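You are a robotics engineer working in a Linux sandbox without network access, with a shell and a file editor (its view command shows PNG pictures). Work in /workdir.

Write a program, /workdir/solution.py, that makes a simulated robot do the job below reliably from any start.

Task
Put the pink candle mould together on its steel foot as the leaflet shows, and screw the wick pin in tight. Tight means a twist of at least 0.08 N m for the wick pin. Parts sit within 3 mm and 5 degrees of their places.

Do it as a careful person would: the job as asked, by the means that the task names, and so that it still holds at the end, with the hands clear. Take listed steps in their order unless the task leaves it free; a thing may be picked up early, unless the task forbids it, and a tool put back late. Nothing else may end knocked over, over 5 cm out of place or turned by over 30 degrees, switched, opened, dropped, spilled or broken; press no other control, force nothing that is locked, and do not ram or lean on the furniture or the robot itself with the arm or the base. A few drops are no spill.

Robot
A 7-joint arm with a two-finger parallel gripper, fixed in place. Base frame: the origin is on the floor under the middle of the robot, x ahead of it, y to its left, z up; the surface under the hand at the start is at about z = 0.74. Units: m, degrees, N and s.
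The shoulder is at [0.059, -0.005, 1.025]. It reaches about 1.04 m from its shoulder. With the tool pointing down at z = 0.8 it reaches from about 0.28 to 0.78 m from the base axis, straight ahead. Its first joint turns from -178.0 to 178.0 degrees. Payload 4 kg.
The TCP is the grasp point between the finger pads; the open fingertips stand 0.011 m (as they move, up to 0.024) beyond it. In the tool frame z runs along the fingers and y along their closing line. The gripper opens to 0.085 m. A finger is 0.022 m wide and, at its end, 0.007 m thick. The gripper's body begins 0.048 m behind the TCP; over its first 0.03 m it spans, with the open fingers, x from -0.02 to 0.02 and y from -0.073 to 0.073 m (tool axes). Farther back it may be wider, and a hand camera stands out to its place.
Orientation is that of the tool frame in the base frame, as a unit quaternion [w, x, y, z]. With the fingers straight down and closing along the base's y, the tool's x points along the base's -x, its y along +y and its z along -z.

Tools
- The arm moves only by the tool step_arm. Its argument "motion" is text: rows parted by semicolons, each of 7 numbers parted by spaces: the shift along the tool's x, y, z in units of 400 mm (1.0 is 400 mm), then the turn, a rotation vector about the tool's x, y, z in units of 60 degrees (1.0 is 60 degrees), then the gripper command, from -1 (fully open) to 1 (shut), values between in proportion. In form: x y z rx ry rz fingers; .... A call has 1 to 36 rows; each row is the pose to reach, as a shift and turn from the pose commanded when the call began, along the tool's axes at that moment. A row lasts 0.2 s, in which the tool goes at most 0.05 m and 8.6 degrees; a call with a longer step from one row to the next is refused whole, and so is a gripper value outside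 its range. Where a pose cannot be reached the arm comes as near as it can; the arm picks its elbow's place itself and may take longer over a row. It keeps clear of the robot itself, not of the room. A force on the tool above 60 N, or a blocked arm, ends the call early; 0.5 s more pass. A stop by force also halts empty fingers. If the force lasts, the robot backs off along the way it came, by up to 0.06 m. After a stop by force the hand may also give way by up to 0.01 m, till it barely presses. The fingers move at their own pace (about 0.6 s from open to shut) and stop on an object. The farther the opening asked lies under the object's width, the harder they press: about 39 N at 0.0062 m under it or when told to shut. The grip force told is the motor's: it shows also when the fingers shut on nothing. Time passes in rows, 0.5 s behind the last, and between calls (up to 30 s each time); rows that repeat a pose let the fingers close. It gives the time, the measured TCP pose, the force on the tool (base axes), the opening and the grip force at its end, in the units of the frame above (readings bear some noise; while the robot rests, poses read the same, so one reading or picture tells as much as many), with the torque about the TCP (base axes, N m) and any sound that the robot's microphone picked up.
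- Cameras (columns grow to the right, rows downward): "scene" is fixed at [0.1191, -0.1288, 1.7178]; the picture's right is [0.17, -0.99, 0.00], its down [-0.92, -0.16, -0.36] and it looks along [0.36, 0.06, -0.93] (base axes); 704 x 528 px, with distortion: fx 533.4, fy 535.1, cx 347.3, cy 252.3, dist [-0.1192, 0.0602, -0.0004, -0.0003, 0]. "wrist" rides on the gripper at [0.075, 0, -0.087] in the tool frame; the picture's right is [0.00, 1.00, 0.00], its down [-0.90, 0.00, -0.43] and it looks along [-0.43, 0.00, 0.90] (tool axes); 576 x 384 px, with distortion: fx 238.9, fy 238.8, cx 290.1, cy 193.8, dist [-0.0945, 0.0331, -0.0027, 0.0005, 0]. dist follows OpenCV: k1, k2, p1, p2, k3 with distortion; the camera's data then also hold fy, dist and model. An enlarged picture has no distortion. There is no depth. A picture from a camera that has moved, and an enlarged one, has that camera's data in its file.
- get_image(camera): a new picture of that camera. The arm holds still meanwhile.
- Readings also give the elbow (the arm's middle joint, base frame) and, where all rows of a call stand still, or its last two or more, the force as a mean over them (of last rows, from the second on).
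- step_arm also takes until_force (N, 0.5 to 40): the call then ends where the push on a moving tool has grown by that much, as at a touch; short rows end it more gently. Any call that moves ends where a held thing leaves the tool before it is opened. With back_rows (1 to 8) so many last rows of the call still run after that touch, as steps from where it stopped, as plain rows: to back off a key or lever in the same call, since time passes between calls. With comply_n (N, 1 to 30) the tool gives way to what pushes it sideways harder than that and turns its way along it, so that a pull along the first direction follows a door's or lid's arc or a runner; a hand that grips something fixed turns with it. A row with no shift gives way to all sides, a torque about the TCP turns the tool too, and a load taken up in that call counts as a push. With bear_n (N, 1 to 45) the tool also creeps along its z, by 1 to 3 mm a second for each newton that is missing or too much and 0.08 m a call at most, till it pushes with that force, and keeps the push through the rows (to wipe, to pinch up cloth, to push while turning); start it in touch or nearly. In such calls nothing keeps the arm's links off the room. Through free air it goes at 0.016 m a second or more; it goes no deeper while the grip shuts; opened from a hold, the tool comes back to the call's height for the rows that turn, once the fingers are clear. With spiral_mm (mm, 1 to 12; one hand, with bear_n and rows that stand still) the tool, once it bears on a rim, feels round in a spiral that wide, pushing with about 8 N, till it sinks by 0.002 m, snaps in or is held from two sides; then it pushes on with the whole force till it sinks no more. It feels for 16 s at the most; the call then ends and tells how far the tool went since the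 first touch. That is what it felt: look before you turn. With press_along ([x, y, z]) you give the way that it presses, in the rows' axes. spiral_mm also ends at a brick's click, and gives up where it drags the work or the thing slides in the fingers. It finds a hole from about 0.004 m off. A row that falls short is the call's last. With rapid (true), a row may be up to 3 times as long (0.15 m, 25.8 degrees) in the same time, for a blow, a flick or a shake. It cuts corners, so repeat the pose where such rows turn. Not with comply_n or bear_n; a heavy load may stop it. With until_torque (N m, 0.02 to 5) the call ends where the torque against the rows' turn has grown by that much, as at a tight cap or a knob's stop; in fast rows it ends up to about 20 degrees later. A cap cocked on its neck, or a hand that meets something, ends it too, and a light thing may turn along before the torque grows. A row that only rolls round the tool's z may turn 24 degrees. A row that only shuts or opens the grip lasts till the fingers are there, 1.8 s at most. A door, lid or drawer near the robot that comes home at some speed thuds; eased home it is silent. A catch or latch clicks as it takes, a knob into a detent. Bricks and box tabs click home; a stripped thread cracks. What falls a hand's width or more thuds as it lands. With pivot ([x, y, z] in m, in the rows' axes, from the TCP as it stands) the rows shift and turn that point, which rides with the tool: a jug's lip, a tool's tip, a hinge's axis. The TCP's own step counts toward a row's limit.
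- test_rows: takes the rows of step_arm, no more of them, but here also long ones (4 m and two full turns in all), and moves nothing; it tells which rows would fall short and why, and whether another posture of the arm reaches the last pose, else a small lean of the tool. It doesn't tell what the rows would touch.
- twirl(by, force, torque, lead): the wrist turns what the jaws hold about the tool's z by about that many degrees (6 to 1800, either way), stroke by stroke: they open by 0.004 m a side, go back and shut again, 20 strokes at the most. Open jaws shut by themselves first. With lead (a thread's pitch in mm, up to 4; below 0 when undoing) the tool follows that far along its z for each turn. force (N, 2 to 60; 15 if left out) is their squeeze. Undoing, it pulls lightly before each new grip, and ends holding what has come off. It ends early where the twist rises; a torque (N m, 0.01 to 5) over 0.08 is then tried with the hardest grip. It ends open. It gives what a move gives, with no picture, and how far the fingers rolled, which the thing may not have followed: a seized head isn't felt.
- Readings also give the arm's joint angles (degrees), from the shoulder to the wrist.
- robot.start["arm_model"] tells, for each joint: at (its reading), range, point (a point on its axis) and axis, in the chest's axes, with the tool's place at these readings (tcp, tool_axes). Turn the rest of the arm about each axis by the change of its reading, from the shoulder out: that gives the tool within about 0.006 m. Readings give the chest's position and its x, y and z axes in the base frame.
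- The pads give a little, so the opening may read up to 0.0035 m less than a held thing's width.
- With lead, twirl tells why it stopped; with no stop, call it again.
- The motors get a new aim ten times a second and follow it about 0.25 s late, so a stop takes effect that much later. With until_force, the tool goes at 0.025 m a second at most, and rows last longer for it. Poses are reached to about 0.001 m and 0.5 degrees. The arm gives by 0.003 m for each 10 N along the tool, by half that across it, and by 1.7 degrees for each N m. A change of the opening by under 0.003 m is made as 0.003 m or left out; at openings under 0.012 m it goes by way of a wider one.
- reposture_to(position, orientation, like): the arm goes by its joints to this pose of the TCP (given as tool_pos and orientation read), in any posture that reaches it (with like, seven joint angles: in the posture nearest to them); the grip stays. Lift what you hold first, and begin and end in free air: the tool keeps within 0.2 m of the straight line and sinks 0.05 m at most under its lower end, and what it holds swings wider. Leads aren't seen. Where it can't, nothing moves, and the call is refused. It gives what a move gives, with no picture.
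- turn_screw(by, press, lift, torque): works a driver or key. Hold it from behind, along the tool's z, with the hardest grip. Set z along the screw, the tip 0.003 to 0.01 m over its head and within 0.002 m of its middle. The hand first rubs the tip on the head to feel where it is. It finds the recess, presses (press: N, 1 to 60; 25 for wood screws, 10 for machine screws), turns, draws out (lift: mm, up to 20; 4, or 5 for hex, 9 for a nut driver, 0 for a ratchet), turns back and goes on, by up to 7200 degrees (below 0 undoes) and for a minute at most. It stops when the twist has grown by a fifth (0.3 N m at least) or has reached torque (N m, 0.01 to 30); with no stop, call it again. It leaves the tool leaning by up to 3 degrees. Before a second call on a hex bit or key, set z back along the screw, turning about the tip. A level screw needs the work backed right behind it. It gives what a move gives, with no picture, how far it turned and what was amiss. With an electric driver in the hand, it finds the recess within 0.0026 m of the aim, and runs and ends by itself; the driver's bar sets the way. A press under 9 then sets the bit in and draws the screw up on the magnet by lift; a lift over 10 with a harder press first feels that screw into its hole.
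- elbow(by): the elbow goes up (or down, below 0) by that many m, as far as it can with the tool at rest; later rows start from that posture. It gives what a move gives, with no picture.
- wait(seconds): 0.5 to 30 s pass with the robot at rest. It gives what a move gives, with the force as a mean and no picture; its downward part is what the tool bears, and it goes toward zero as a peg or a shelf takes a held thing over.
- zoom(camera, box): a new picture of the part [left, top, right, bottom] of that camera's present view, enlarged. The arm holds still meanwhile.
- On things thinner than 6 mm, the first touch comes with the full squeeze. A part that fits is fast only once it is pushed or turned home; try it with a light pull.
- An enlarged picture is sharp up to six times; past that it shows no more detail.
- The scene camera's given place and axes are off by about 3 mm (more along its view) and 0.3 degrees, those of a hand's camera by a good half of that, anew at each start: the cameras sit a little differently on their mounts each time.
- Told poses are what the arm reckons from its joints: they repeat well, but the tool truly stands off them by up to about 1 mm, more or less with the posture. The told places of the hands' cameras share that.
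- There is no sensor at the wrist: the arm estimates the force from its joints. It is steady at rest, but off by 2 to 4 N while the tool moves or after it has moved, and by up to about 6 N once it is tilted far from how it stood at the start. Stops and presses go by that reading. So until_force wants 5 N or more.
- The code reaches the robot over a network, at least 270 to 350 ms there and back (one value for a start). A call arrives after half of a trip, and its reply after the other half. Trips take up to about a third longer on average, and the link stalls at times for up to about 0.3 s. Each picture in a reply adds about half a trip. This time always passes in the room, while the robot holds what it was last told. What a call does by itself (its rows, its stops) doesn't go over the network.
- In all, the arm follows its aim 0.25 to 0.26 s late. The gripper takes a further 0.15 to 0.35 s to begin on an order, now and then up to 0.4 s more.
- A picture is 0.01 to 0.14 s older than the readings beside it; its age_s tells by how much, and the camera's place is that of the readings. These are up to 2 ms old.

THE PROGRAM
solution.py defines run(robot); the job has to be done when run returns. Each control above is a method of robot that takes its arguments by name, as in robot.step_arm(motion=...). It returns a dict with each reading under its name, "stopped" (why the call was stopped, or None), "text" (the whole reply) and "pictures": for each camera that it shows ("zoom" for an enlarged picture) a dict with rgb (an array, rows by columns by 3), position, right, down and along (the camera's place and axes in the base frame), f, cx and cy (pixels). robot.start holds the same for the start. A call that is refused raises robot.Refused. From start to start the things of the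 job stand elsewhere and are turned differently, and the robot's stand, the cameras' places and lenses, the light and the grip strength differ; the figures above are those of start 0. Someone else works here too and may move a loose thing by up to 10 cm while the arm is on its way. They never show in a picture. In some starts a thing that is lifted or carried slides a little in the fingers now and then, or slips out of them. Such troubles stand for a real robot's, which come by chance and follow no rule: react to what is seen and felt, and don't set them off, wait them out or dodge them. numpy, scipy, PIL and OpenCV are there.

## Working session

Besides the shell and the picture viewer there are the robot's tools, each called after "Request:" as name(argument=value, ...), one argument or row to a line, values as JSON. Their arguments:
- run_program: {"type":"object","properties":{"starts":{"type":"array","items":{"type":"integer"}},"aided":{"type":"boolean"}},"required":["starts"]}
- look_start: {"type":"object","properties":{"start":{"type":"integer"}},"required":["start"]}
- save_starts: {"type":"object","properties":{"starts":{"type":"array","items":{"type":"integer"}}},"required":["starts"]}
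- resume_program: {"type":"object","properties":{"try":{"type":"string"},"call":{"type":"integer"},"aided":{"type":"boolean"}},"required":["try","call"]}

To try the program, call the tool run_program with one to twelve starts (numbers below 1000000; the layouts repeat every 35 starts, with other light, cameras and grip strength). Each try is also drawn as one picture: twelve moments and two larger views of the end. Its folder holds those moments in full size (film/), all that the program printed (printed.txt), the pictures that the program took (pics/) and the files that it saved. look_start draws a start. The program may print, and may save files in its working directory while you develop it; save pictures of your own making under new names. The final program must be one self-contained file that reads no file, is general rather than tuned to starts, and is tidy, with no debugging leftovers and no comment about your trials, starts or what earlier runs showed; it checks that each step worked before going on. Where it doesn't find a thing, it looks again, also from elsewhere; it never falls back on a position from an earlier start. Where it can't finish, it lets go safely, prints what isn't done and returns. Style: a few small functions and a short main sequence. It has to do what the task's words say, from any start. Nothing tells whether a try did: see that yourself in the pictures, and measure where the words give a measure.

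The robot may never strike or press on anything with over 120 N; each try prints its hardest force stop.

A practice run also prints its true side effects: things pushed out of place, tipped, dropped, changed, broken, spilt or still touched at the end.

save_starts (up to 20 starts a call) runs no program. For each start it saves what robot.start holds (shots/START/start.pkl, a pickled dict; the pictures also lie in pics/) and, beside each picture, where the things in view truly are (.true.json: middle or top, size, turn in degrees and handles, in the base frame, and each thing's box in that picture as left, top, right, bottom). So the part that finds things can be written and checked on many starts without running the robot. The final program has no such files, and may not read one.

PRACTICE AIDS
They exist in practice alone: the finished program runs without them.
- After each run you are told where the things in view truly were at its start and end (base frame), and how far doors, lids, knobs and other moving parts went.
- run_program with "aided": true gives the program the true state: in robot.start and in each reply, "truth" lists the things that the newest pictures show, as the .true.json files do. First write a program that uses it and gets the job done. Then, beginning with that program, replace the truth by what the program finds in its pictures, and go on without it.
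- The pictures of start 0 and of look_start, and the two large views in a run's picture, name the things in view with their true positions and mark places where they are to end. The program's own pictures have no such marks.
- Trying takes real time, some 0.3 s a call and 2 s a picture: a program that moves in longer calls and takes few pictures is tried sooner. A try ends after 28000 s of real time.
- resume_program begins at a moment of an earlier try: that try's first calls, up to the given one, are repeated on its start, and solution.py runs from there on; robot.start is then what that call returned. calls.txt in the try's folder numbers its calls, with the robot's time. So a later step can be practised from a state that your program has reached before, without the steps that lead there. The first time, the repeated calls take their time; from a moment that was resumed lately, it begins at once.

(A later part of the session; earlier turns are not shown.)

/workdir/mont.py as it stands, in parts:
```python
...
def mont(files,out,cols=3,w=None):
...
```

```bash
cd /workdir; ls; ls dev runs; cat dev/lib0.py; cat solution.py; nproc; free -g
```

```text
dev
mont.py
pics
runs
shots
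solution.py
start0
dev:
ba.py
ba2.py
ba3.py
geo.py
lib0.py

runs:
001_start0
003_start0
004_start0
005_start0
006_start0
006_start1
006_start13
006_start15
006_start16
006_start17
006_start19
006_start2
006_start4
006_start5
006_start7
006_start8
import numpy as np, cv2, pickle
from scipy.spatial.transform import Rotation as Rot
def down(yaw):
    c,s=np.cos(np.radians(yaw)),np.sin(np.radians(yaw))
    return np.array([[c,s,0],[s,-c,0],[0,0,-1.]])
CAM=np.array([.075,0,-.087]); ALONG=np.array([-.4305,0,.9026])
class Arm:
    def __init__(s,robot):
        s.robot=robot; s.grip=-1; s.take(robot.start); s.log=[]
    def take(s,r):
        s.r=r
        if 'tool_pos' in r:
            s.p=np.array(r['tool_pos']); q=r['orientation']; s.R=Rot.from_quat([*q[1:],q[0]]).as_matrix(); s.j=r['joint angles']
        return r
    def rows(s,p,R,step=.04,grip=None,hold=0):
        if grip is not None: s.grip=grip
        d=s.R.T@(np.array(p)-s.p); w=Rot.from_matrix(s.R.T@R).as_rotvec(degrees=True)
        n=int(max(1,np.ceil(np.linalg.norm(d)/step),np.ceil(np.linalg.norm(w)/8)))
        rows=[[*(d*k/n/.4),*(w*k/n/60),s.grip] for k in list(range(1,n+1))+[n]*hold]
        return '; '.join(' '.join(f'{v:.6f}' for v in r) for r in rows)
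    def move(s,p,R,step=.04,grip=None,hold=0,**kw):
        r=s.take(s.robot.step_arm(motion=s.rows(p,R,step,grip,hold),**kw))
        print('move',np.round(p,4),'->',np.round((s.p-p)*1000,1),np.round(Rot.from_matrix(s.R@R.T).as_rotvec(degrees=True),2),'F',r['force'],'w',r['grip_width'],r['finger_force'],'j',s.j,r['stopped'],list(r['pictures']))
        return r
    def neutral(s,p,yaw):
        az=np.degrees(np.arctan2(p[1],p[0]-.06)); q=Rot.from_matrix(down(yaw)).as_quat()
        return s.take(s.robot.reposture_to(position=list(map(float,p)),orientation=[float(q[3]),*map(float,q[:3])],like=[az,20,0,80,0,80,yaw-az]))
    def zoom(s,X,size,tag=''):
        Rc=s.R@np.array([[0,1,0],[-.9026,0,-.4305],[-.4305,0,.9026]]).T; c=s.p+s.R@CAM
        x=Rc.T@(np.array(X)-c); u=x[:2]/x[2]; r2=u@u; u=u*(1-.0945*r2+.0331*r2*r2)*238.9+[290,194]; h=size/2/x[2]*238.9
        box=[int(max(0,u[0]-h*1.5)),int(max(0,u[1]-h)),int(min(576,u[0]+h*1.5)),int(min(384,u[1]+h))]
        r=s.robot.zoom(camera='wrist',box=box); pic=r['pictures']['zoom']
        s.log.append(dict(tag=tag,pic=pic,p=s.p.copy(),R=s.R.copy(),w=s.r['grip_width'])); print('zoom',tag,box,r['text'][:60],pic['rgb'].shape)
        return pic
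    def view(s,X,yaw,dist,tilt=0):
        R=down(yaw)@Rot.from_euler('y',tilt,degrees=True).as_matrix()
        d=R@np.array([-.30,0,.954])
        return np.array(X)-d*dist-R@CAM,R
    def save(s): pickle.dump(s.log,open('log.pkl','wb'))
import numpy as np, cv2, pickle
from scipy.spatial.transform import Rotation as Rot
def down(yaw):
    c,s=np.cos(np.radians(yaw)),np.sin(np.radians(yaw))
    return np.array([[c,s,0],[s,-c,0],[0,0,-1.]])
CAM=np.array([.075,0,-.087]); ALONG=np.array([-.4305,0,.9026])
class Arm:
    def __init__(s,robot):
        s.robot=robot; s.grip=-1; s.take(robot.start); s.log=[]
    def take(s,r):
        s.r=r
        if 'tool_pos' in r:
            s.p=np.array(r['tool_pos']); q=r['orientation']; s.R=Rot.from_quat([*q[1:],q[0]]).as_matrix(); s.j=r['joint angles']
        return r
    def rows(s,p,R,step=.04,grip=None,hold=0):
        if grip is not None: s.grip=grip
        d=s.R.T@(np.array(p)-s.p); w=Rot.from_matrix(s.R.T@R).as_rotvec(degrees=True)
        n=int(max(1,np.ceil(np.linalg.norm(d)/step),np.ceil(np.linalg.norm(w)/8)))
        rows=[[*(d*k/n/.4),*(w*k/n/60),s.grip] for k in list(range(1,n+1))+[n]*hold]
        return '; '.join(' '.join(f'{v:.6f}' for v in r) for r in rows)
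    def move(s,p,R,step=.04,grip=None,hold=0,**kw):
        r=s.take(s.robot.step_arm(motion=s.rows(p,R,step,grip,hold),**kw))
        print('move',np.round(p,4),'->',np.round((s.p-p)*1000,1),np.round(Rot.from_matrix(s.R@R.T).as_rotvec(degrees=True),2),'F',r['force'],'w',r['grip_width'],r['finger_force'],'j',s.j,r['stopped'],list(r['pictures']))
        return r
    def neutral(s,p,yaw):
        az=np.degrees(np.arctan2(p[1],p[0]-.06)); q=Rot.from_matrix(down(yaw)).as_quat()
        return s.take(s.robot.reposture_to(position=list(map(float,p)),orientation=[float(q[3]),*map(float,q[:3])],like=[az,20,0,80,0,80,yaw-az]))
    def zoom(s,X,size,tag=''):
        Rc=s.R@np.array([[0,1,0],[-.9026,0,-.4305],[-.4305,0,.9026]]).T; c=s.p+s.R@CAM
        x=Rc.T@(np.array(X)-c); u=x[:2]/x[2]; r2=u@u; u=u*(1-.0945*r2+.0331*r2*r2)*238.9+[290,194]; h=size/2/x[2]*238.9
        box=[int(max(0,u[0]-h*1.5)),int(max(0,u[1]-h)),int(min(576,u[0]+h*1.5)),int(min(384,u[1]+h))]
        r=s.robot.zoom(camera='wrist',box=box); pic=r['pictures']['zoom']
        s.log.append(dict(tag=tag,pic=pic,p=s.p.copy(),R=s.R.copy(),w=s.r['grip_width'])); print('zoom',tag,box,r['text'][:60],pic['rgb'].shape)
        return pic
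    def view(s,X,yaw,dist,tilt=0):
        R=down(yaw)@Rot.from_euler('y',tilt,degrees=True).as_matrix()
        d=R@np.array([-.30,0,.954])
        return np.array(X)-d*dist-R@CAM,R
    def save(s): pickle.dump(s.log,open('log.pkl','wb'))
def run(robot):
    a=Arm(robot)
    R=down(0)@Rot.from_euler('y',25,degrees=True).as_matrix(); q=Rot.from_matrix(R).as_quat()
    a.take(robot.reposture_to(position=[.42,-.08,1.13],orientation=[float(q[3]),*map(float,q[:3])],like=[-12,0,0,100,0,55,12])); print(a.j,a.r['t'])
    r=robot.zoom(camera='wrist',box=[0,0,576,384]); a.log.append(dict(tag='over',pic=r['pictures']['zoom'],p=a.p,R=a.R))
    T=r['truth']+robot.get_image(camera='scene')['truth']+robot.start['truth']; seen=[]
    for t in T:
        if any(k in t['name'] for k in('mould','pin')) and t['name']!='pin stand' and (t['name'],t['centre']) not in seen:
            seen.append((t['name'],t['centre'])); a.zoom(t['centre'],.17 if 'foot' in t['name'] or 'pin' in t['name'] else .12,t['name']); a.log[-1]['truth']=t
    a.zoom(a.p+a.R@[0,0,-.005],.075,'pads')
    F=[c for n,c in seen if 'foot' in n]
    if F:
        for yaw in (0,90,0,-90):
            a.move(*a.view(F[0],yaw,.26))
            if yaw: a.zoom(F[0],.16,f'foot{yaw}')
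        a.zoom(a.p+a.R@[0,0,-.005],.075,'pads2')
    a.save()
2
               total        used        free      shared  buff/cache   available
Mem:               3           0           3           0           0           3
Swap:              0           0           0
```

```bash
cd /workdir; cat dev/geo.py; cat dev/ba3.py; cat mont.py
```

```text
import pickle,cv2,numpy as np,sys
sys.path.insert(0,'/workdir')
from mont import mont
from scipy.spatial.transform import Rotation as Rot
from scipy.optimize import least_squares
from scipy.ndimage import map_coordinates
L={l['tag']+('b' if i==2 else ''):l for i,l in enumerate(pickle.load(open('/workdir/runs/003_start0/log.pkl','rb')))}
def cam(l,he=np.zeros(6)):
    p=l['pic']; Rc=np.array([p['right'],p['down'],p['along']]).T; U,_,V=np.linalg.svd(Rc); Rc=U@V
    return np.array(p['position'])+Rc@he[:3]/1000, Rc@Rot.from_rotvec(he[3:],degrees=True).as_matrix()
def proj(l,X,he=np.zeros(6)):
    c,Rc=cam(l,he); x=(X-c)@Rc; p=l['pic']
    return x[...,:2]/x[...,2:]*p['f']+[p['cx'],p['cy']]
def ray(l,u,he=np.zeros(6)):
    c,Rc=cam(l,he); p=l['pic']; d=Rc@np.array([(u[0]-p['cx'])/p['f'],(u[1]-p['cy'])/p['f'],1]); return c,d/np.linalg.norm(d)
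def tri(obs,he=np.zeros(6)):
    A=0;b=0
    for t,u in obs:
        c,d=ray(L[t],u,he); M=np.eye(3)-np.outer(d,d); A=A+M;b=b+M@c
    return np.linalg.solve(A,b)
def onz(t,u,z,he=np.zeros(6)):
    c,d=ray(L[t],u,he); return c+d*(z-c[2])/d[2]
def big(t,box,s=4):
    im=L[t]['pic']['rgb'][box[1]:box[3],box[0]:box[2],::-1]
    im=cv2.resize(im,None,fx=s,fy=s,interpolation=cv2.INTER_CUBIC); return im
for l in pickle.load(open('/workdir/runs/004_start0/log.pkl','rb')):
    L[l['tag'].replace('red','Red').replace('foot','Foot')]=l
from ba import *
x=pickle.load(open('/tmp/x2.pkl','rb'))
T=lambda *p:[t for t in L if t.startswith(p)]
def D(tags,n=3):
    k=[f'd_{t}{i}' for t in tags for i in range(n)]
    for q in k: x.setdefault(q,0)
    return k
def half(x):
    E=[];B=[];z0=0;v=x['cv']
    for i in range(4):
        a,b,z1=x[f'a{i}'],x[f'b{i}'],x[f'z{i}']; c=x['c3'] if i==3 else x['c0']
        E+=[rect(a,b,z1-c,6,.15,0),rect(a-c,b-c,z1,6,.15,0)]
        for s in (-1,1): E+=[seg((p,s*q,z0),(p,s*q,z1),5,.2) for p,q in((0,b),(a-v,b),(a,b-v))]
        B+=[(0,a-v,-b,b,z0,z1-c),(0,a,v-b,b-v,z0,z1-c),(0,a-c,c-b,b-c,0,z1)]; z0=z1
    E+=[rect(x['a0'],x['b0'],x['hb'],6,.15,0)]+[seg((0,s*15,0),(0,s*25,0),3,.2) for s in(-1,1)]
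    return np.vstack(E),B,np.array([x['hx'],x['hy'],740,x['hyaw']])
def funnel(x):
    a,b,h=x['ua'],x['ub'],x['uh']
    E=np.vstack([circ(x['uo'],x['ut']),circ(x['ui'],x['ut']),circ(x['ur'],x['uz'])]+[seg((s*a,t*(b-3),z),(s*a,t*(b-10),z),4) for s in(-1,1) for t in(-1,1) for z in(h,0)]+[seg((s*(a-3),t*b,z),(s*(a-9),t*b,z),4) for s in(-1,1) for t in(-1,1) for z in(h,0)])
    B=[(27,h,x['uz']),(-a,a,-b,b,0,h)]
    B=[(-a,a,-b,b,0,h)]
    return E,B,np.array([x['ux'],x['uy'],740,x['uyaw']])
x.update(hb=0,uo=27,ut=28,hx=407.4,hy=-175.5,z1=50,z0=30,c0=.8,cv=1,uz=12)
x,ims=ba([(T('half'),half)],x,['hx','hy','hyaw','z0','z1','z2']+D(T('half')),[8,5,4])
x,ims=ba([(T('half'),half)],x,['hx','hy','hyaw','z0','z1','z2','z3','c0','c3','cv','hb','a0','a1','a2','a3','b0','b1','b2','b3']+D(T('half')),[3,2,2,2])
x,ims3=ba([(T('funnel'),funnel)],x,['ux','uy','uyaw','ua','ub','uh','ui','ur','uz']+D(T('funnel')),[12,8,5,3])
x,ims3=ba([(T('funnel'),funnel)],x,['ux','uy','uyaw','ua','ub','uh','ui','ur','uz','uo','ut']+D(T('funnel')),[3,2])
pickle.dump(x,open('/tmp/x3.pkl','wb'))
mont([i[:,250:900] for i in [ims[1],ims[3],ims[5],ims[0],ims3[1],ims3[2]]],'/tmp/a.png',3)
he=np.array([x[f'he{i}'] for i in range(6)])
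# pads: corner points picked in the zooms, in tool frame
def toolray(t,u):
    p=L[t]['pic']; Rc=np.array([[0,1,0],[-.9026,0,-.4305],[-.4305,0,.9026]]).T
    return np.array([75.2,0,-87.7])+Rc@he[:3],Rc@[(u[0]-p['cx'])/p['f'],(u[1]-p['cy'])/p['f'],1]
for t,us in (('pad-1open',[(137,232),(190,232),(203,232),(277,27),(323,27)]),('pad1open',[(427,233),(372,233),(356,233),(288,27),(244,27)]),('pad-10.4',[(213,137),(262,137),(275,137)]),('pads1',[(256,159),(285,159),(315,159),(263,71),(309,71)])):
    for u in us:
        c,d=toolray(t,u); print(t,u,np.round(c+d*(11-c[0])/d[0],1))
# pin
k=[('knob0_0',(302,203)),('knob100_0',(285,230)),('knob100_-35',(291,262))]; print('knob top',tri(k,he))
print('hole',tri([('knob0_0',(285,20)),('knob100_0',(279,21)),('pin100_0',(285,171)),('pin140_-25',(290,141))],he))
for u in [(176,203),(430,205)]: print(onz('knob0_0',u,.890,he))
for u in [(261,20),(309,20)]: print(onz('knob0_0',u,.795,he))
c,d=ray(L['knob100_-35'],(288,82),he); print(c,d)
import sys, cv2, numpy as np
def mont(files,out,cols=3,w=None):
    ims=[cv2.imread(f) if isinstance(f,str) else f for f in files]
    if w: ims=[cv2.resize(i,(w,int(i.shape[0]*w/i.shape[1])),interpolation=cv2.INTER_AREA if w<i.shape[1] else cv2.INTER_CUBIC) for i in ims]
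    H=max(i.shape[0] for i in ims);W=max(i.shape[1] for i in ims)
    rows=(len(ims)+cols-1)//cols
    M=np.zeros((rows*H,cols*W,3),np.uint8)
    for k,i in enumerate(ims):
        M[k//cols*H:k//cols*H+i.shape[0],k%cols*W:k%cols*W+i.shape[1]]=i
    cv2.imwrite(out,M)
if __name__=='__main__':
    mont(sys.argv[4:],sys.argv[1],int(sys.argv[2]),int(sys.argv[3]) or None)
```

View /workdir/start0/pics/000_scene.png

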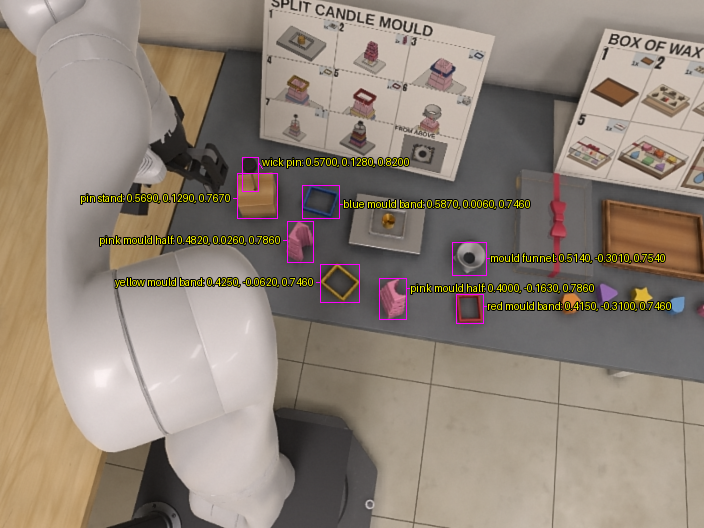

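```bash
cd /workdir; cat dev/ba.py; cat dev/ba2.py; python3 - <<'E'
import pickle,cv2,sys
sys.path.insert(0,'.')
from mont import mont
ims=[]
for s in (0,1,2,4,5,7,8,13,15,16,17,19):
    L=pickle.load(open(f'runs/006_start{s}/log.pkl','rb'))
    ims.append(L[0]['pic']['rgb'][:,:,::-1].copy())
    print(s,[(l['tag'],l['pic']['rgb'].shape[:2],round(l['pic']['f'])) for l in L][:4])
mont(ims,'/tmp/a.png',3)
E
```

```text
from geo import *
def seg(a,b,n=8,m=.12):
    a,b=np.array(a,float),np.array(b,float); t=np.linspace(m,1-m,n)[:,None]
    return np.hstack([a+(b-a)*t,np.tile((b-a)/np.linalg.norm(b-a),(n,1))])
def rect(a,b,z,n=8,m=.12,x0=None):
    x0=-a if x0 is None else x0
    c=[(x0,-b,z),(a,-b,z),(a,b,z),(x0,b,z)]
    return np.vstack([seg(c[i],c[i+1 if i<3 else 0],n,m) for i in range(4 if x0==-a else 3)])
def circ(r,z,n=32):
    t=np.arange(n)*2*np.pi/n
    return np.c_[r*np.cos(t),r*np.sin(t),0*t+z,-np.sin(t),np.cos(t),0*t]
def hidden(P,c,boxes):
    h=np.zeros(len(P),bool); d=c-P; d/=np.linalg.norm(d,axis=1)[:,None]
    for b in boxes:
        if len(b)==6:
            lo,hi=np.array(b[::2])+.15,np.array(b[1::2])-.15
            t0,t1=(lo-P)/d,(hi-P)/d
            a,e=np.minimum(t0,t1).max(1),np.maximum(t0,t1).min(1)
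            h|=(e>np.maximum(a,0))
        else:
            r,z0,z1=b
            for z in np.linspace(z0+.1,z1-.1,8):
                t=(z-P[:,2])/d[:,2]; h|=(t>0)&(np.linalg.norm(P[:,:2]+d[:,:2]*t[:,None],axis=1)<r-.15)
    return h
def world(E,pose):
    R=Rot.from_euler('z',pose[3],degrees=True).as_matrix()
    return (E[:,:3]@R.T+pose[:3])/1000,E[:,3:]@R.T,R
def match(l,u,n,rng):
    if 'im' not in l: l['im']=cv2.GaussianBlur(np.sqrt(l['pic']['rgb'].astype(np.float32)/255),(0,0),.7)
    s=np.arange(-rng-1,rng+1.01,.25); t=np.c_[-n[:,1],n[:,0]]
    pr=0
    for k in(-2,-1,0,1,2):
        q=(u+k*t)[:,None]+s[None,:,None]*n[:,None]
        pr=pr+cv2.remap(l['im'],q[...,0].astype(np.float32),q[...,1].astype(np.float32),cv2.INTER_LINEAR,borderMode=cv2.BORDER_REPLICATE)/5
    g=np.linalg.norm(pr[:,4:]-pr[:,:-4],axis=2); s=s[2:-2]
    pk=np.zeros_like(g,bool); pk[:,1:-1]=(g[:,1:-1]>=g[:,:-2])&(g[:,1:-1]>g[:,2:])&(g[:,1:-1]>.012)
    sc=np.where(pk,g**.5*np.exp(-(s/rng)**2),0); i=sc.argmax(1)
    H,W=l['im'].shape[:2]
    return s[i],(sc.max(1)>0)&(u[:,0]>3)&(u[:,0]<W-3)&(u[:,1]>3)&(u[:,1]<H-3)
def ba(items,x0,free,rngs,draw=None):
    x=dict(x0)
    for rng in rngs:
        obs=[]
        for tags,fn in items:
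            E,boxes,pose=fn(x); P,T,R=world(E,pose)
            for t in tags:
                l=L[t]; he=hev(x,t); u=proj(l,P,he); d=proj(l,P+T*1e-4,he)-u; d/=np.linalg.norm(d,axis=1)[:,None]; n=np.c_[-d[:,1],d[:,0]]
                c=R.T@(cam(l,he)[0]*1000-pose[:3]); vis=~hidden(E[:,:3],c,boxes)
                s,ok=match(l,u,n,rng); ok&=vis
                obs.append((t,fn,ok,u+s[:,None]*n,n,vis))
        def res(v,split=False):
            y=dict(x); y.update(zip(free,v)); out=[]; cache={}
            for t,fn,ok,q,n,vis in obs:
                if fn not in cache: E,_,pose=fn(y); cache[fn]=world(E,pose)[0]
                out.append((((proj(L[t],cache[fn],hev(y,t))-q)*n).sum(1))[ok])
            if split: return out
            return np.concatenate(out+[[(y[k]-x0[k])*.05 for k in free]]+[[y[k]*(1 if k[-1] in "012" else 10) for k in free if k.startswith("he")]]+[[y[k]*(4 if k[-1] in '012' else 20) for k in free if k.startswith('d_')]])
        r=least_squares(res,[x[k] for k in free],loss='cauchy',f_scale=max(.4,rng/4),max_nfev=15); x.update(zip(free,r.x))
    print({k:round(float(x[k]),2) for k in free if not k.startswith('d_')})
    ims=[]
    for (t,fn,ok,q,n,vis),e in zip(obs,res(r.x,True)):
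        print(t,ok.sum(),vis.sum(),'med',np.median(abs(e)).round(2),np.round([x.get(f'd_{t}{i}',0) for i in range(6)],2))
        im=cv2.resize(L[t]['pic']['rgb'][...,::-1],None,fx=2,fy=2,interpolation=cv2.INTER_CUBIC)
        E,_,pose=fn(x); u=proj(L[t],world(E,pose)[0],hev(x,t))
        for a,o,v in zip(u,ok,vis):
            if v: cv2.circle(im,tuple(np.round((a*2+.5)*8).astype(int)),10,(0,255,0) if o else (0,0,255),-1,cv2.LINE_AA,3)
        ims.append(im)
    return x,ims
def hev(x,t): return np.array([x.get(f'he{i}',0)+x.get(f'd_{t}{i}',0) for i in range(6)])
def foot(x):
    E=np.vstack([rect(70-x['fe'],55-x['fe'],x['fz'],14,.05),circ(x['br'],x['bz'])])
    return E,[],np.array([x['fx'],x['fy'],740,x['fyaw']])
def red(x):
    a,b,w,h=x['ra'],x['rb'],x['rw'],12
    E=np.vstack([rect(a,b,h-.3),rect(a-w,b-w,h),rect(a,b,0.3),rect(a-w,b-w,x['rc'])])
    return E,[(a-w,a,-b,b,0,h-.3),(-a,w-a,-b,b,0,h-.3),(-a,a,b-w,b,0,h-.3),(-a,a,-b,w-b,0,h-.3)],np.array([x['rx'],x['ry'],740,x['ryaw']])
def half(x):
    E=[];B=[];z0=0
    for i in range(4):
        a,b,z1=x[f'a{i}'],x[f'b{i}'],x[f'z{i}']; c=x['c3'] if i==3 else x['c0']
        E+=[rect(a,b,z1-c,6,.15,0)]+[seg((0,s*b,z0),(0,s*b,z1),5,.2) for s in(-1,1)]+[seg((a-x['cv'],s*b,z0),(a-x['cv'],s*b,z1),5,.2) for s in(-1,1)]
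        B.append((0,a,-b,b,z0,z1-c)); z0=z1
    B.append((0,a-c,c-b,b-c,0,z1))
    E+=[rect(a-c,b-c,z1,6,.15,0),rect(x['a0'],x['b0'],0,6,.15,0)]+[seg((0,s*15,0),(0,s*25,0),3,.2) for s in(-1,1)]
    return np.vstack(E),B,np.array([x['hx'],x['hy'],740,x['hyaw']])
def funnel(x):
    a,b,h=x['ua'],x['ub'],x['uh']
    E=np.vstack([circ(27,28),circ(x['ui'],28),circ(x['ur'],x['uz'])]+[seg((s*a,t*(b-3),z),(s*a,t*(b-10),z),4) for s in(-1,1) for t in(-1,1) for z in(h,0)]+[seg((s*(a-3),t*b,z),(s*(a-9),t*b,z),4) for s in(-1,1) for t in(-1,1) for z in(h,0)])
    B=[(-a,a,-b,b,0,h),(27,h,28)]
    E[64:96,2]=x['uz']
    return E,B,np.array([x['ux'],x['uy'],740,x['uyaw']])
if __name__=='__main__':
    x=dict(fe=.3,fz=14,br=12,bz=34,fx=558,fy=-135,fyaw=-90,ra=26,rb=22,rw=4,rc=0,rx=415,ry=-310,ryaw=11,
      hx=400+14.5*.5,hy=-163-14.5*.866,hyaw=120,c3=1.5,c0=.7,cv=.7,ua=25.5,ub=21.5,uh=10,ui=24.5,ur=11,uz=12,ux=514,uy=-301,uyaw=-43)
    for i in range(4): x.update({f'a{i}':29-2.5*i,f'b{i}':25-2.5*i,f'z{i}':[30,50,70,92][i]})
    for i in range(6): x[f'he{i}']=0
    T=lambda p:[t for t in L if t.startswith(p)]
    he=[f'he{i}' for i in range(6)]
    x,ims=ba([(T('foot'),foot),(T('red'),red)],x,['fx','fy','fyaw','fz','br','rx','ry','ryaw']+he,[12,8,5,3,2])
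    x,ims2=ba([(T('half'),half)],x,['hx','hy','hyaw','z0','z1','z2'],[10,8,5,3])
    x,ims3=ba([(T('funnel'),funnel)],x,['ux','uy','uyaw','ua','ub','uh','ui'],[10,8,5,3])
    pickle.dump(x,open('/tmp/x.pkl','wb'))
    mont([i[:,250:900] for i in [ims[0],ims[3],ims[6],ims2[1],ims2[3],ims2[5],ims3[1],ims3[2],ims2[2]]],'/tmp/a.png',3,600)
from ba import *
x=pickle.load(open('/tmp/x.pkl','rb'))
for i in range(6): x[f'he{i}']=0
def foot(x):
    a,b,h,c=x['pa'],x['pb'],x['ph'],x['pc']
    E=np.vstack([rect(70-x['fe'],55-x['fe'],x['fz'],14,.05),circ(x['br'],x['bz']),rect(a+c,b+c,h),rect(a,b,h-x['pd']),rect(a,b,x['pf']),rect(a+x['pw'],b+x['pw'],h-.3),circ(x['hr'],x['hz'],12)])
    W=x['pw'];k=h-x['pd']
    return E,[(a,a+W,-b,b,0,k),(-a-W,-a,-b,b,0,k),(-a,a,b,b+W,0,k),(-a,a,-b-W,-b,0,k),(a+c,a+W,-b,b,0,h-.3),(-a-W,-a-c,-b,b,0,h-.3),(-a,a,b+c,b+W,0,h-.3),(-a,a,-b-W,-b-c,0,h-.3)],np.array([x['fx'],x['fy'],740,x['fyaw']])
def band(n):
  def f(x):
    a,b,w,h,co,ci=x[n+'a'],x[n+'b'],x['w'],12,x['co'],x['ci']
    E=np.vstack([rect(a,b,h-co),rect(a-co,b-co,h),rect(a-w+ci,b-w+ci,h),rect(a-w,b-w,h-x['cd']),rect(a,b,x['cob']),rect(a-w,b-w,x['cb'])])
    B=[]
    for ww,o,hh in((w,0,h-max(co,x['cd'])),(w-ci,co,h)):
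        B+=[(a-ww,a-o,-b+o,b-o,0,hh),(o-a,ww-a,-b+o,b-o,0,hh),(o-a,a-o,b-ww,b-o,0,hh),(o-a,a-o,o-b,ww-b,0,hh)]
    return E,B,np.array([x[n+'x'],x[n+'y'],740,x[n+'yaw']])
  return f
R,Y,B=band('r'),band('y'),band('b')
T=lambda *p:[t for t in L if t.startswith(p)]
x.update(fx=558.3,fy=-135,fyaw=-90,fz=14,fe=.3,pa=29.5,pb=25.5,ph=22,pc=2,pd=2,pf=14,pw=5,hr=2.3,hz=24,br=11.8,bz=34,w=4,co=.5,ci=1,cd=1,cb=.5,cob=.5,
  ra=26,rb=22,rx=415.2,ry=-310,ryaw=11,ya=28.5,yb=24.5,yx=425,yy=-62,yyaw=59,ba=31,bb=27,bx=587,by=6,byaw=82,hyaw=119.6,uyaw=-42.7)
he=[f'he{i}' for i in range(6)]
def D(tags,n=3):
    k=[f'd_{t}{i}' for t in tags for i in range(n)]
    for q in k: x.setdefault(q,0)
    return k
items=[(T('foot','Foot'),foot),(T('red','Red'),R),(T('yellow'),Y),(T('blue'),B)]
poses=[n+k for n in 'fryb' for k in('x','y','yaw')]
x,ims=ba(items,x,poses+he,[12,8,5])
tags=sum([i[0] for i in items],[])
d=D(tags)
x,ims=ba(items,x,poses+he+d+['fz','pa','pb','ph','pc','pd','pf','pw','hr','hz','br','ra','rb','ya','yb','ba','bb','w','co','ci','cd','cb','cob'],[4,3,2,2])
pickle.dump(x,open('/tmp/x2.pkl','wb'))
mont([ims[k][:,150:1000] for k in(5,7,14,17)],'/tmp/a.png',2)
0 [('over', (384, 576), 223), ('pink mould half', (384, 576), 1002), ('pink mould half', (384, 576), 992), ('blue mould band', (384, 576), 1526)]
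1 [('over', (384, 576), 223), ('pink mould half', (384, 576), 946), ('pink mould half', (384, 576), 932), ('blue mould band', (384, 576), 1491)]
2 [('over', (384, 576), 223), ('pink mould half', (384, 576), 938), ('pink mould half', (384, 576), 953), ('blue mould band', (384, 576), 1569)]
4 [('over', (384, 576), 223), ('pink mould half', (384, 576), 930), ('pink mould half', (384, 576), 969), ('blue mould band', (384, 576), 1537)]
5 [('over', (384, 576), 223), ('pink mould half', (384, 576), 979), ('pink mould half', (384, 576), 972), ('blue mould band', (384, 576), 1479)]
7 [('over', (384, 576), 223), ('pink mould half', (384, 576), 932), ('pink mould half', (384, 576), 928), ('blue mould band', (384, 576), 1550)]
8 [('over', (384, 576), 223), ('pink mould half', (384, 576), 940), ('pink mould half', (384, 576), 960), ('blue mould band', (384, 576), 1537)]
13 [('over', (384, 576), 223), ('pink mould half', (384, 576), 970), ('pink mould half', (384, 576), 920), ('blue mould band', (384, 576), 1462)]
15 [('over', (384, 576), 223), ('pink mould half', (384, 576), 984), ('pink mould half', (384, 576), 932), ('blue mould band', (384, 576), 1466)]
16 [('over', (384, 576), 223), ('pink mould half', (384, 576), 966), ('pink mould half', (384, 576), 929), ('blue mould band', (384, 576), 1562)]
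17 [('over', (384, 576), 223), ('pink mould half', (384, 576), 942), ('pink mould half', (384, 576), 923), ('blue mould band', (384, 576), 1573)]
19 [('over', (384, 576), 223), ('pink mould half', (384, 576), 984), ('pink mould half', (384, 576), 947), ('blue mould band', (384, 576), 1532)]
```

View /tmp/a.png

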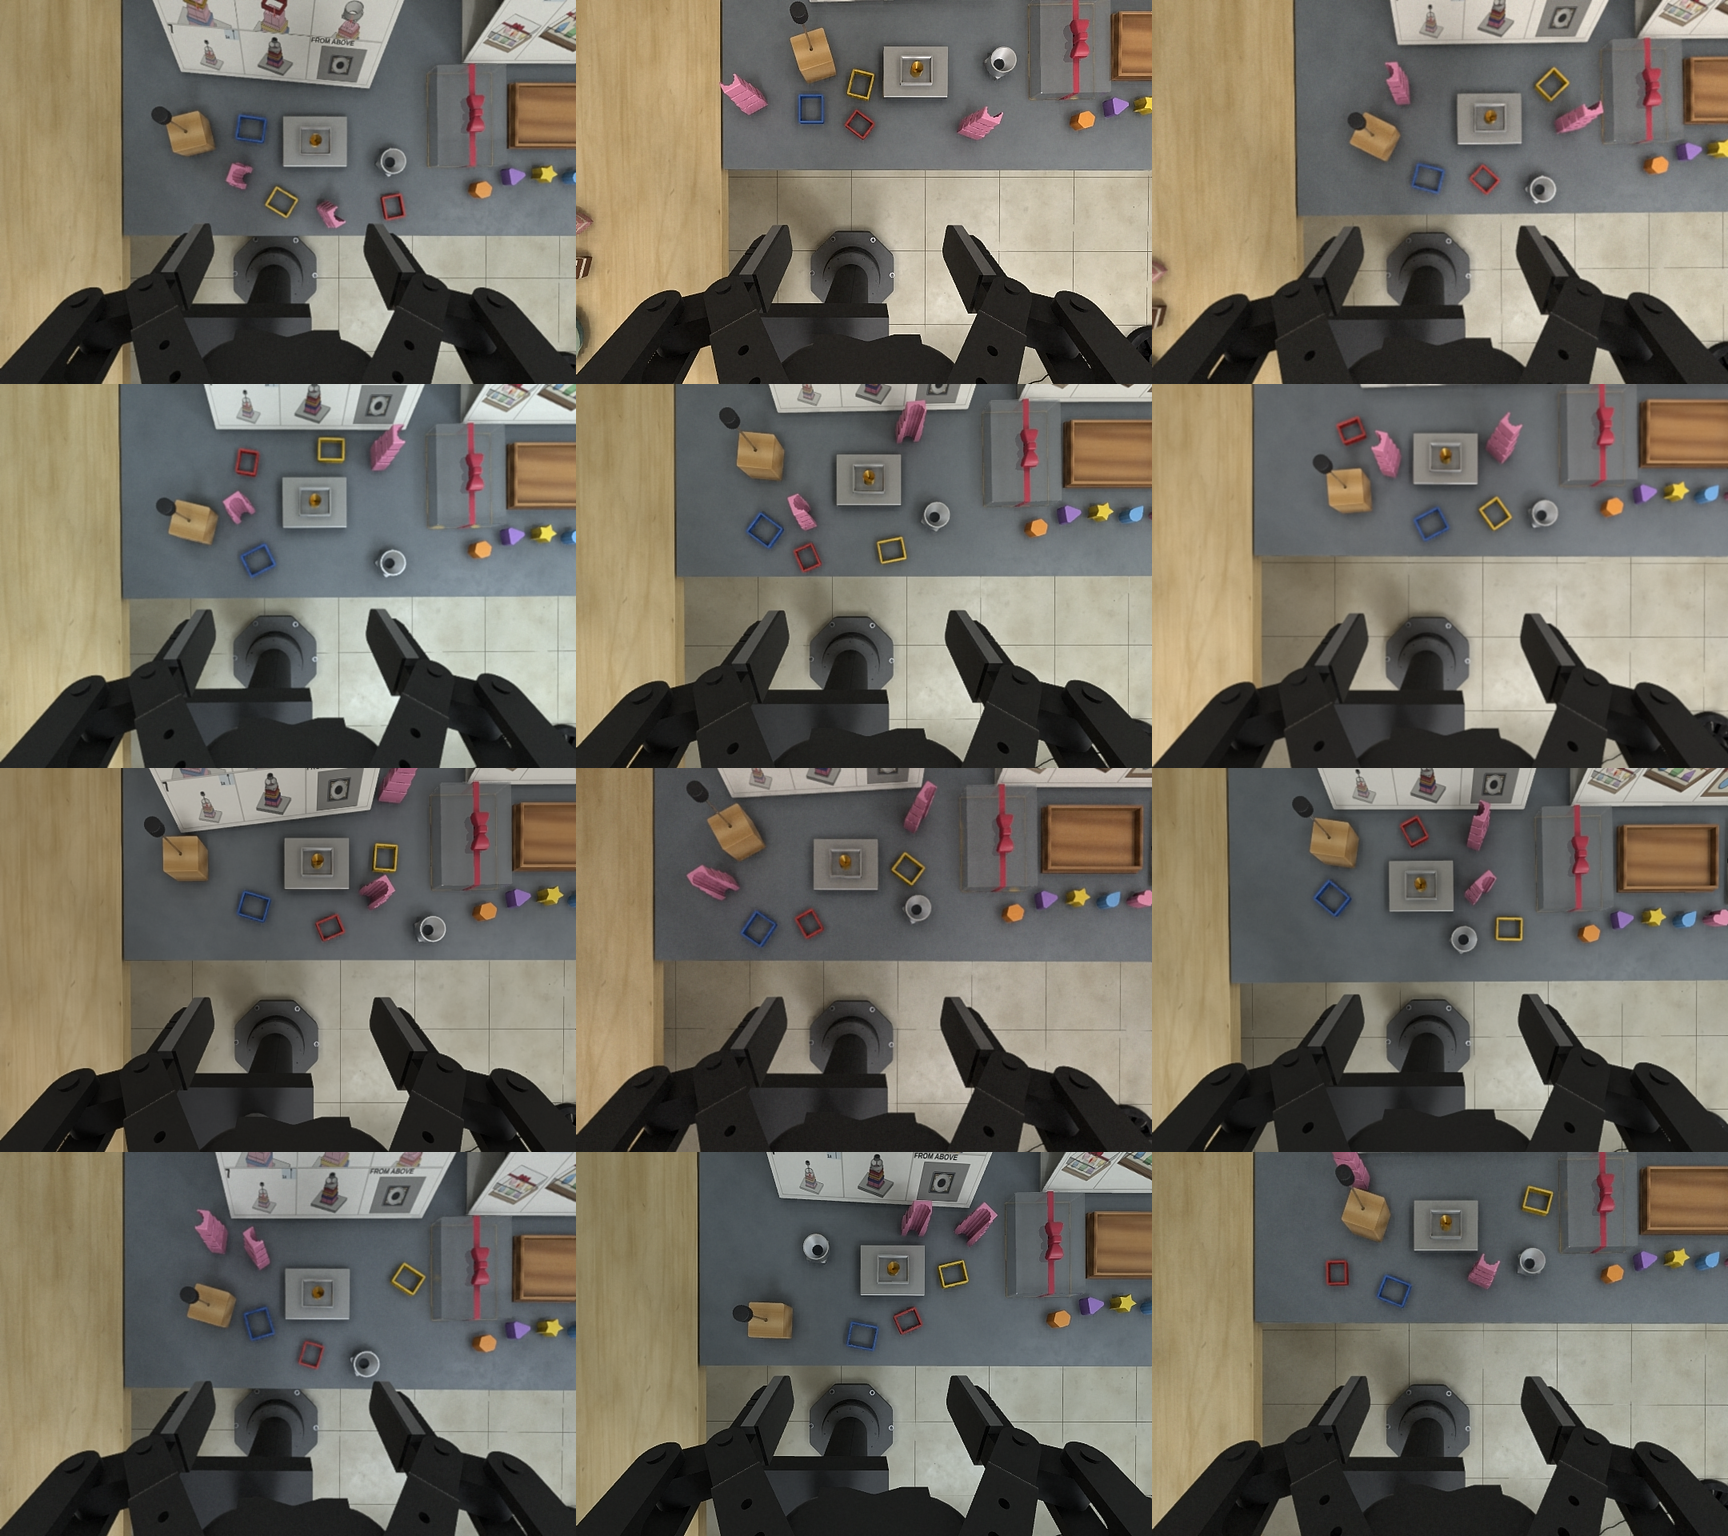

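```bash
cd /workdir; python3 - <<'E'
import pickle,cv2,sys
sys.path.insert(0,'.')
from mont import mont
ims=[]
for s in (0,5):
    L=pickle.load(open(f'runs/006_start{s}/log.pkl','rb'))
    print([l['tag'] for l in L])
    ims+=[l['pic']['rgb'][:,:,::-1].copy() for l in L[1:13]]
mont(ims,'/tmp/a.png',4,432)
print(L[0]['pic'].keys(), L[1]['truth'])
E
```

```text
['over', 'pink mould half', 'pink mould half', 'blue mould band', 'yellow mould band', 'red mould band', 'mould funnel', 'wick pin', 'steel mould foot', 'pads', 'foot90', 'foot-90', 'pads2']
['over', 'pink mould half', 'pink mould half', 'blue mould band', 'yellow mould band', 'red mould band', 'mould funnel', 'wick pin', 'steel mould foot', 'pads', 'foot90', 'foot-90', 'pads2']
dict_keys(['position', 'right', 'down', 'along', 'f', 'cx', 'cy', 'age_s', 'rgb']) {'name': 'pink mould half', 'centre': [0.579, 0.053, 0.786], 'size': [0.029, 0.05, 0.092], 'yaw': 111.0, 'tilt': 0, 'foot_top_z': [0.74, 0.832]}
```

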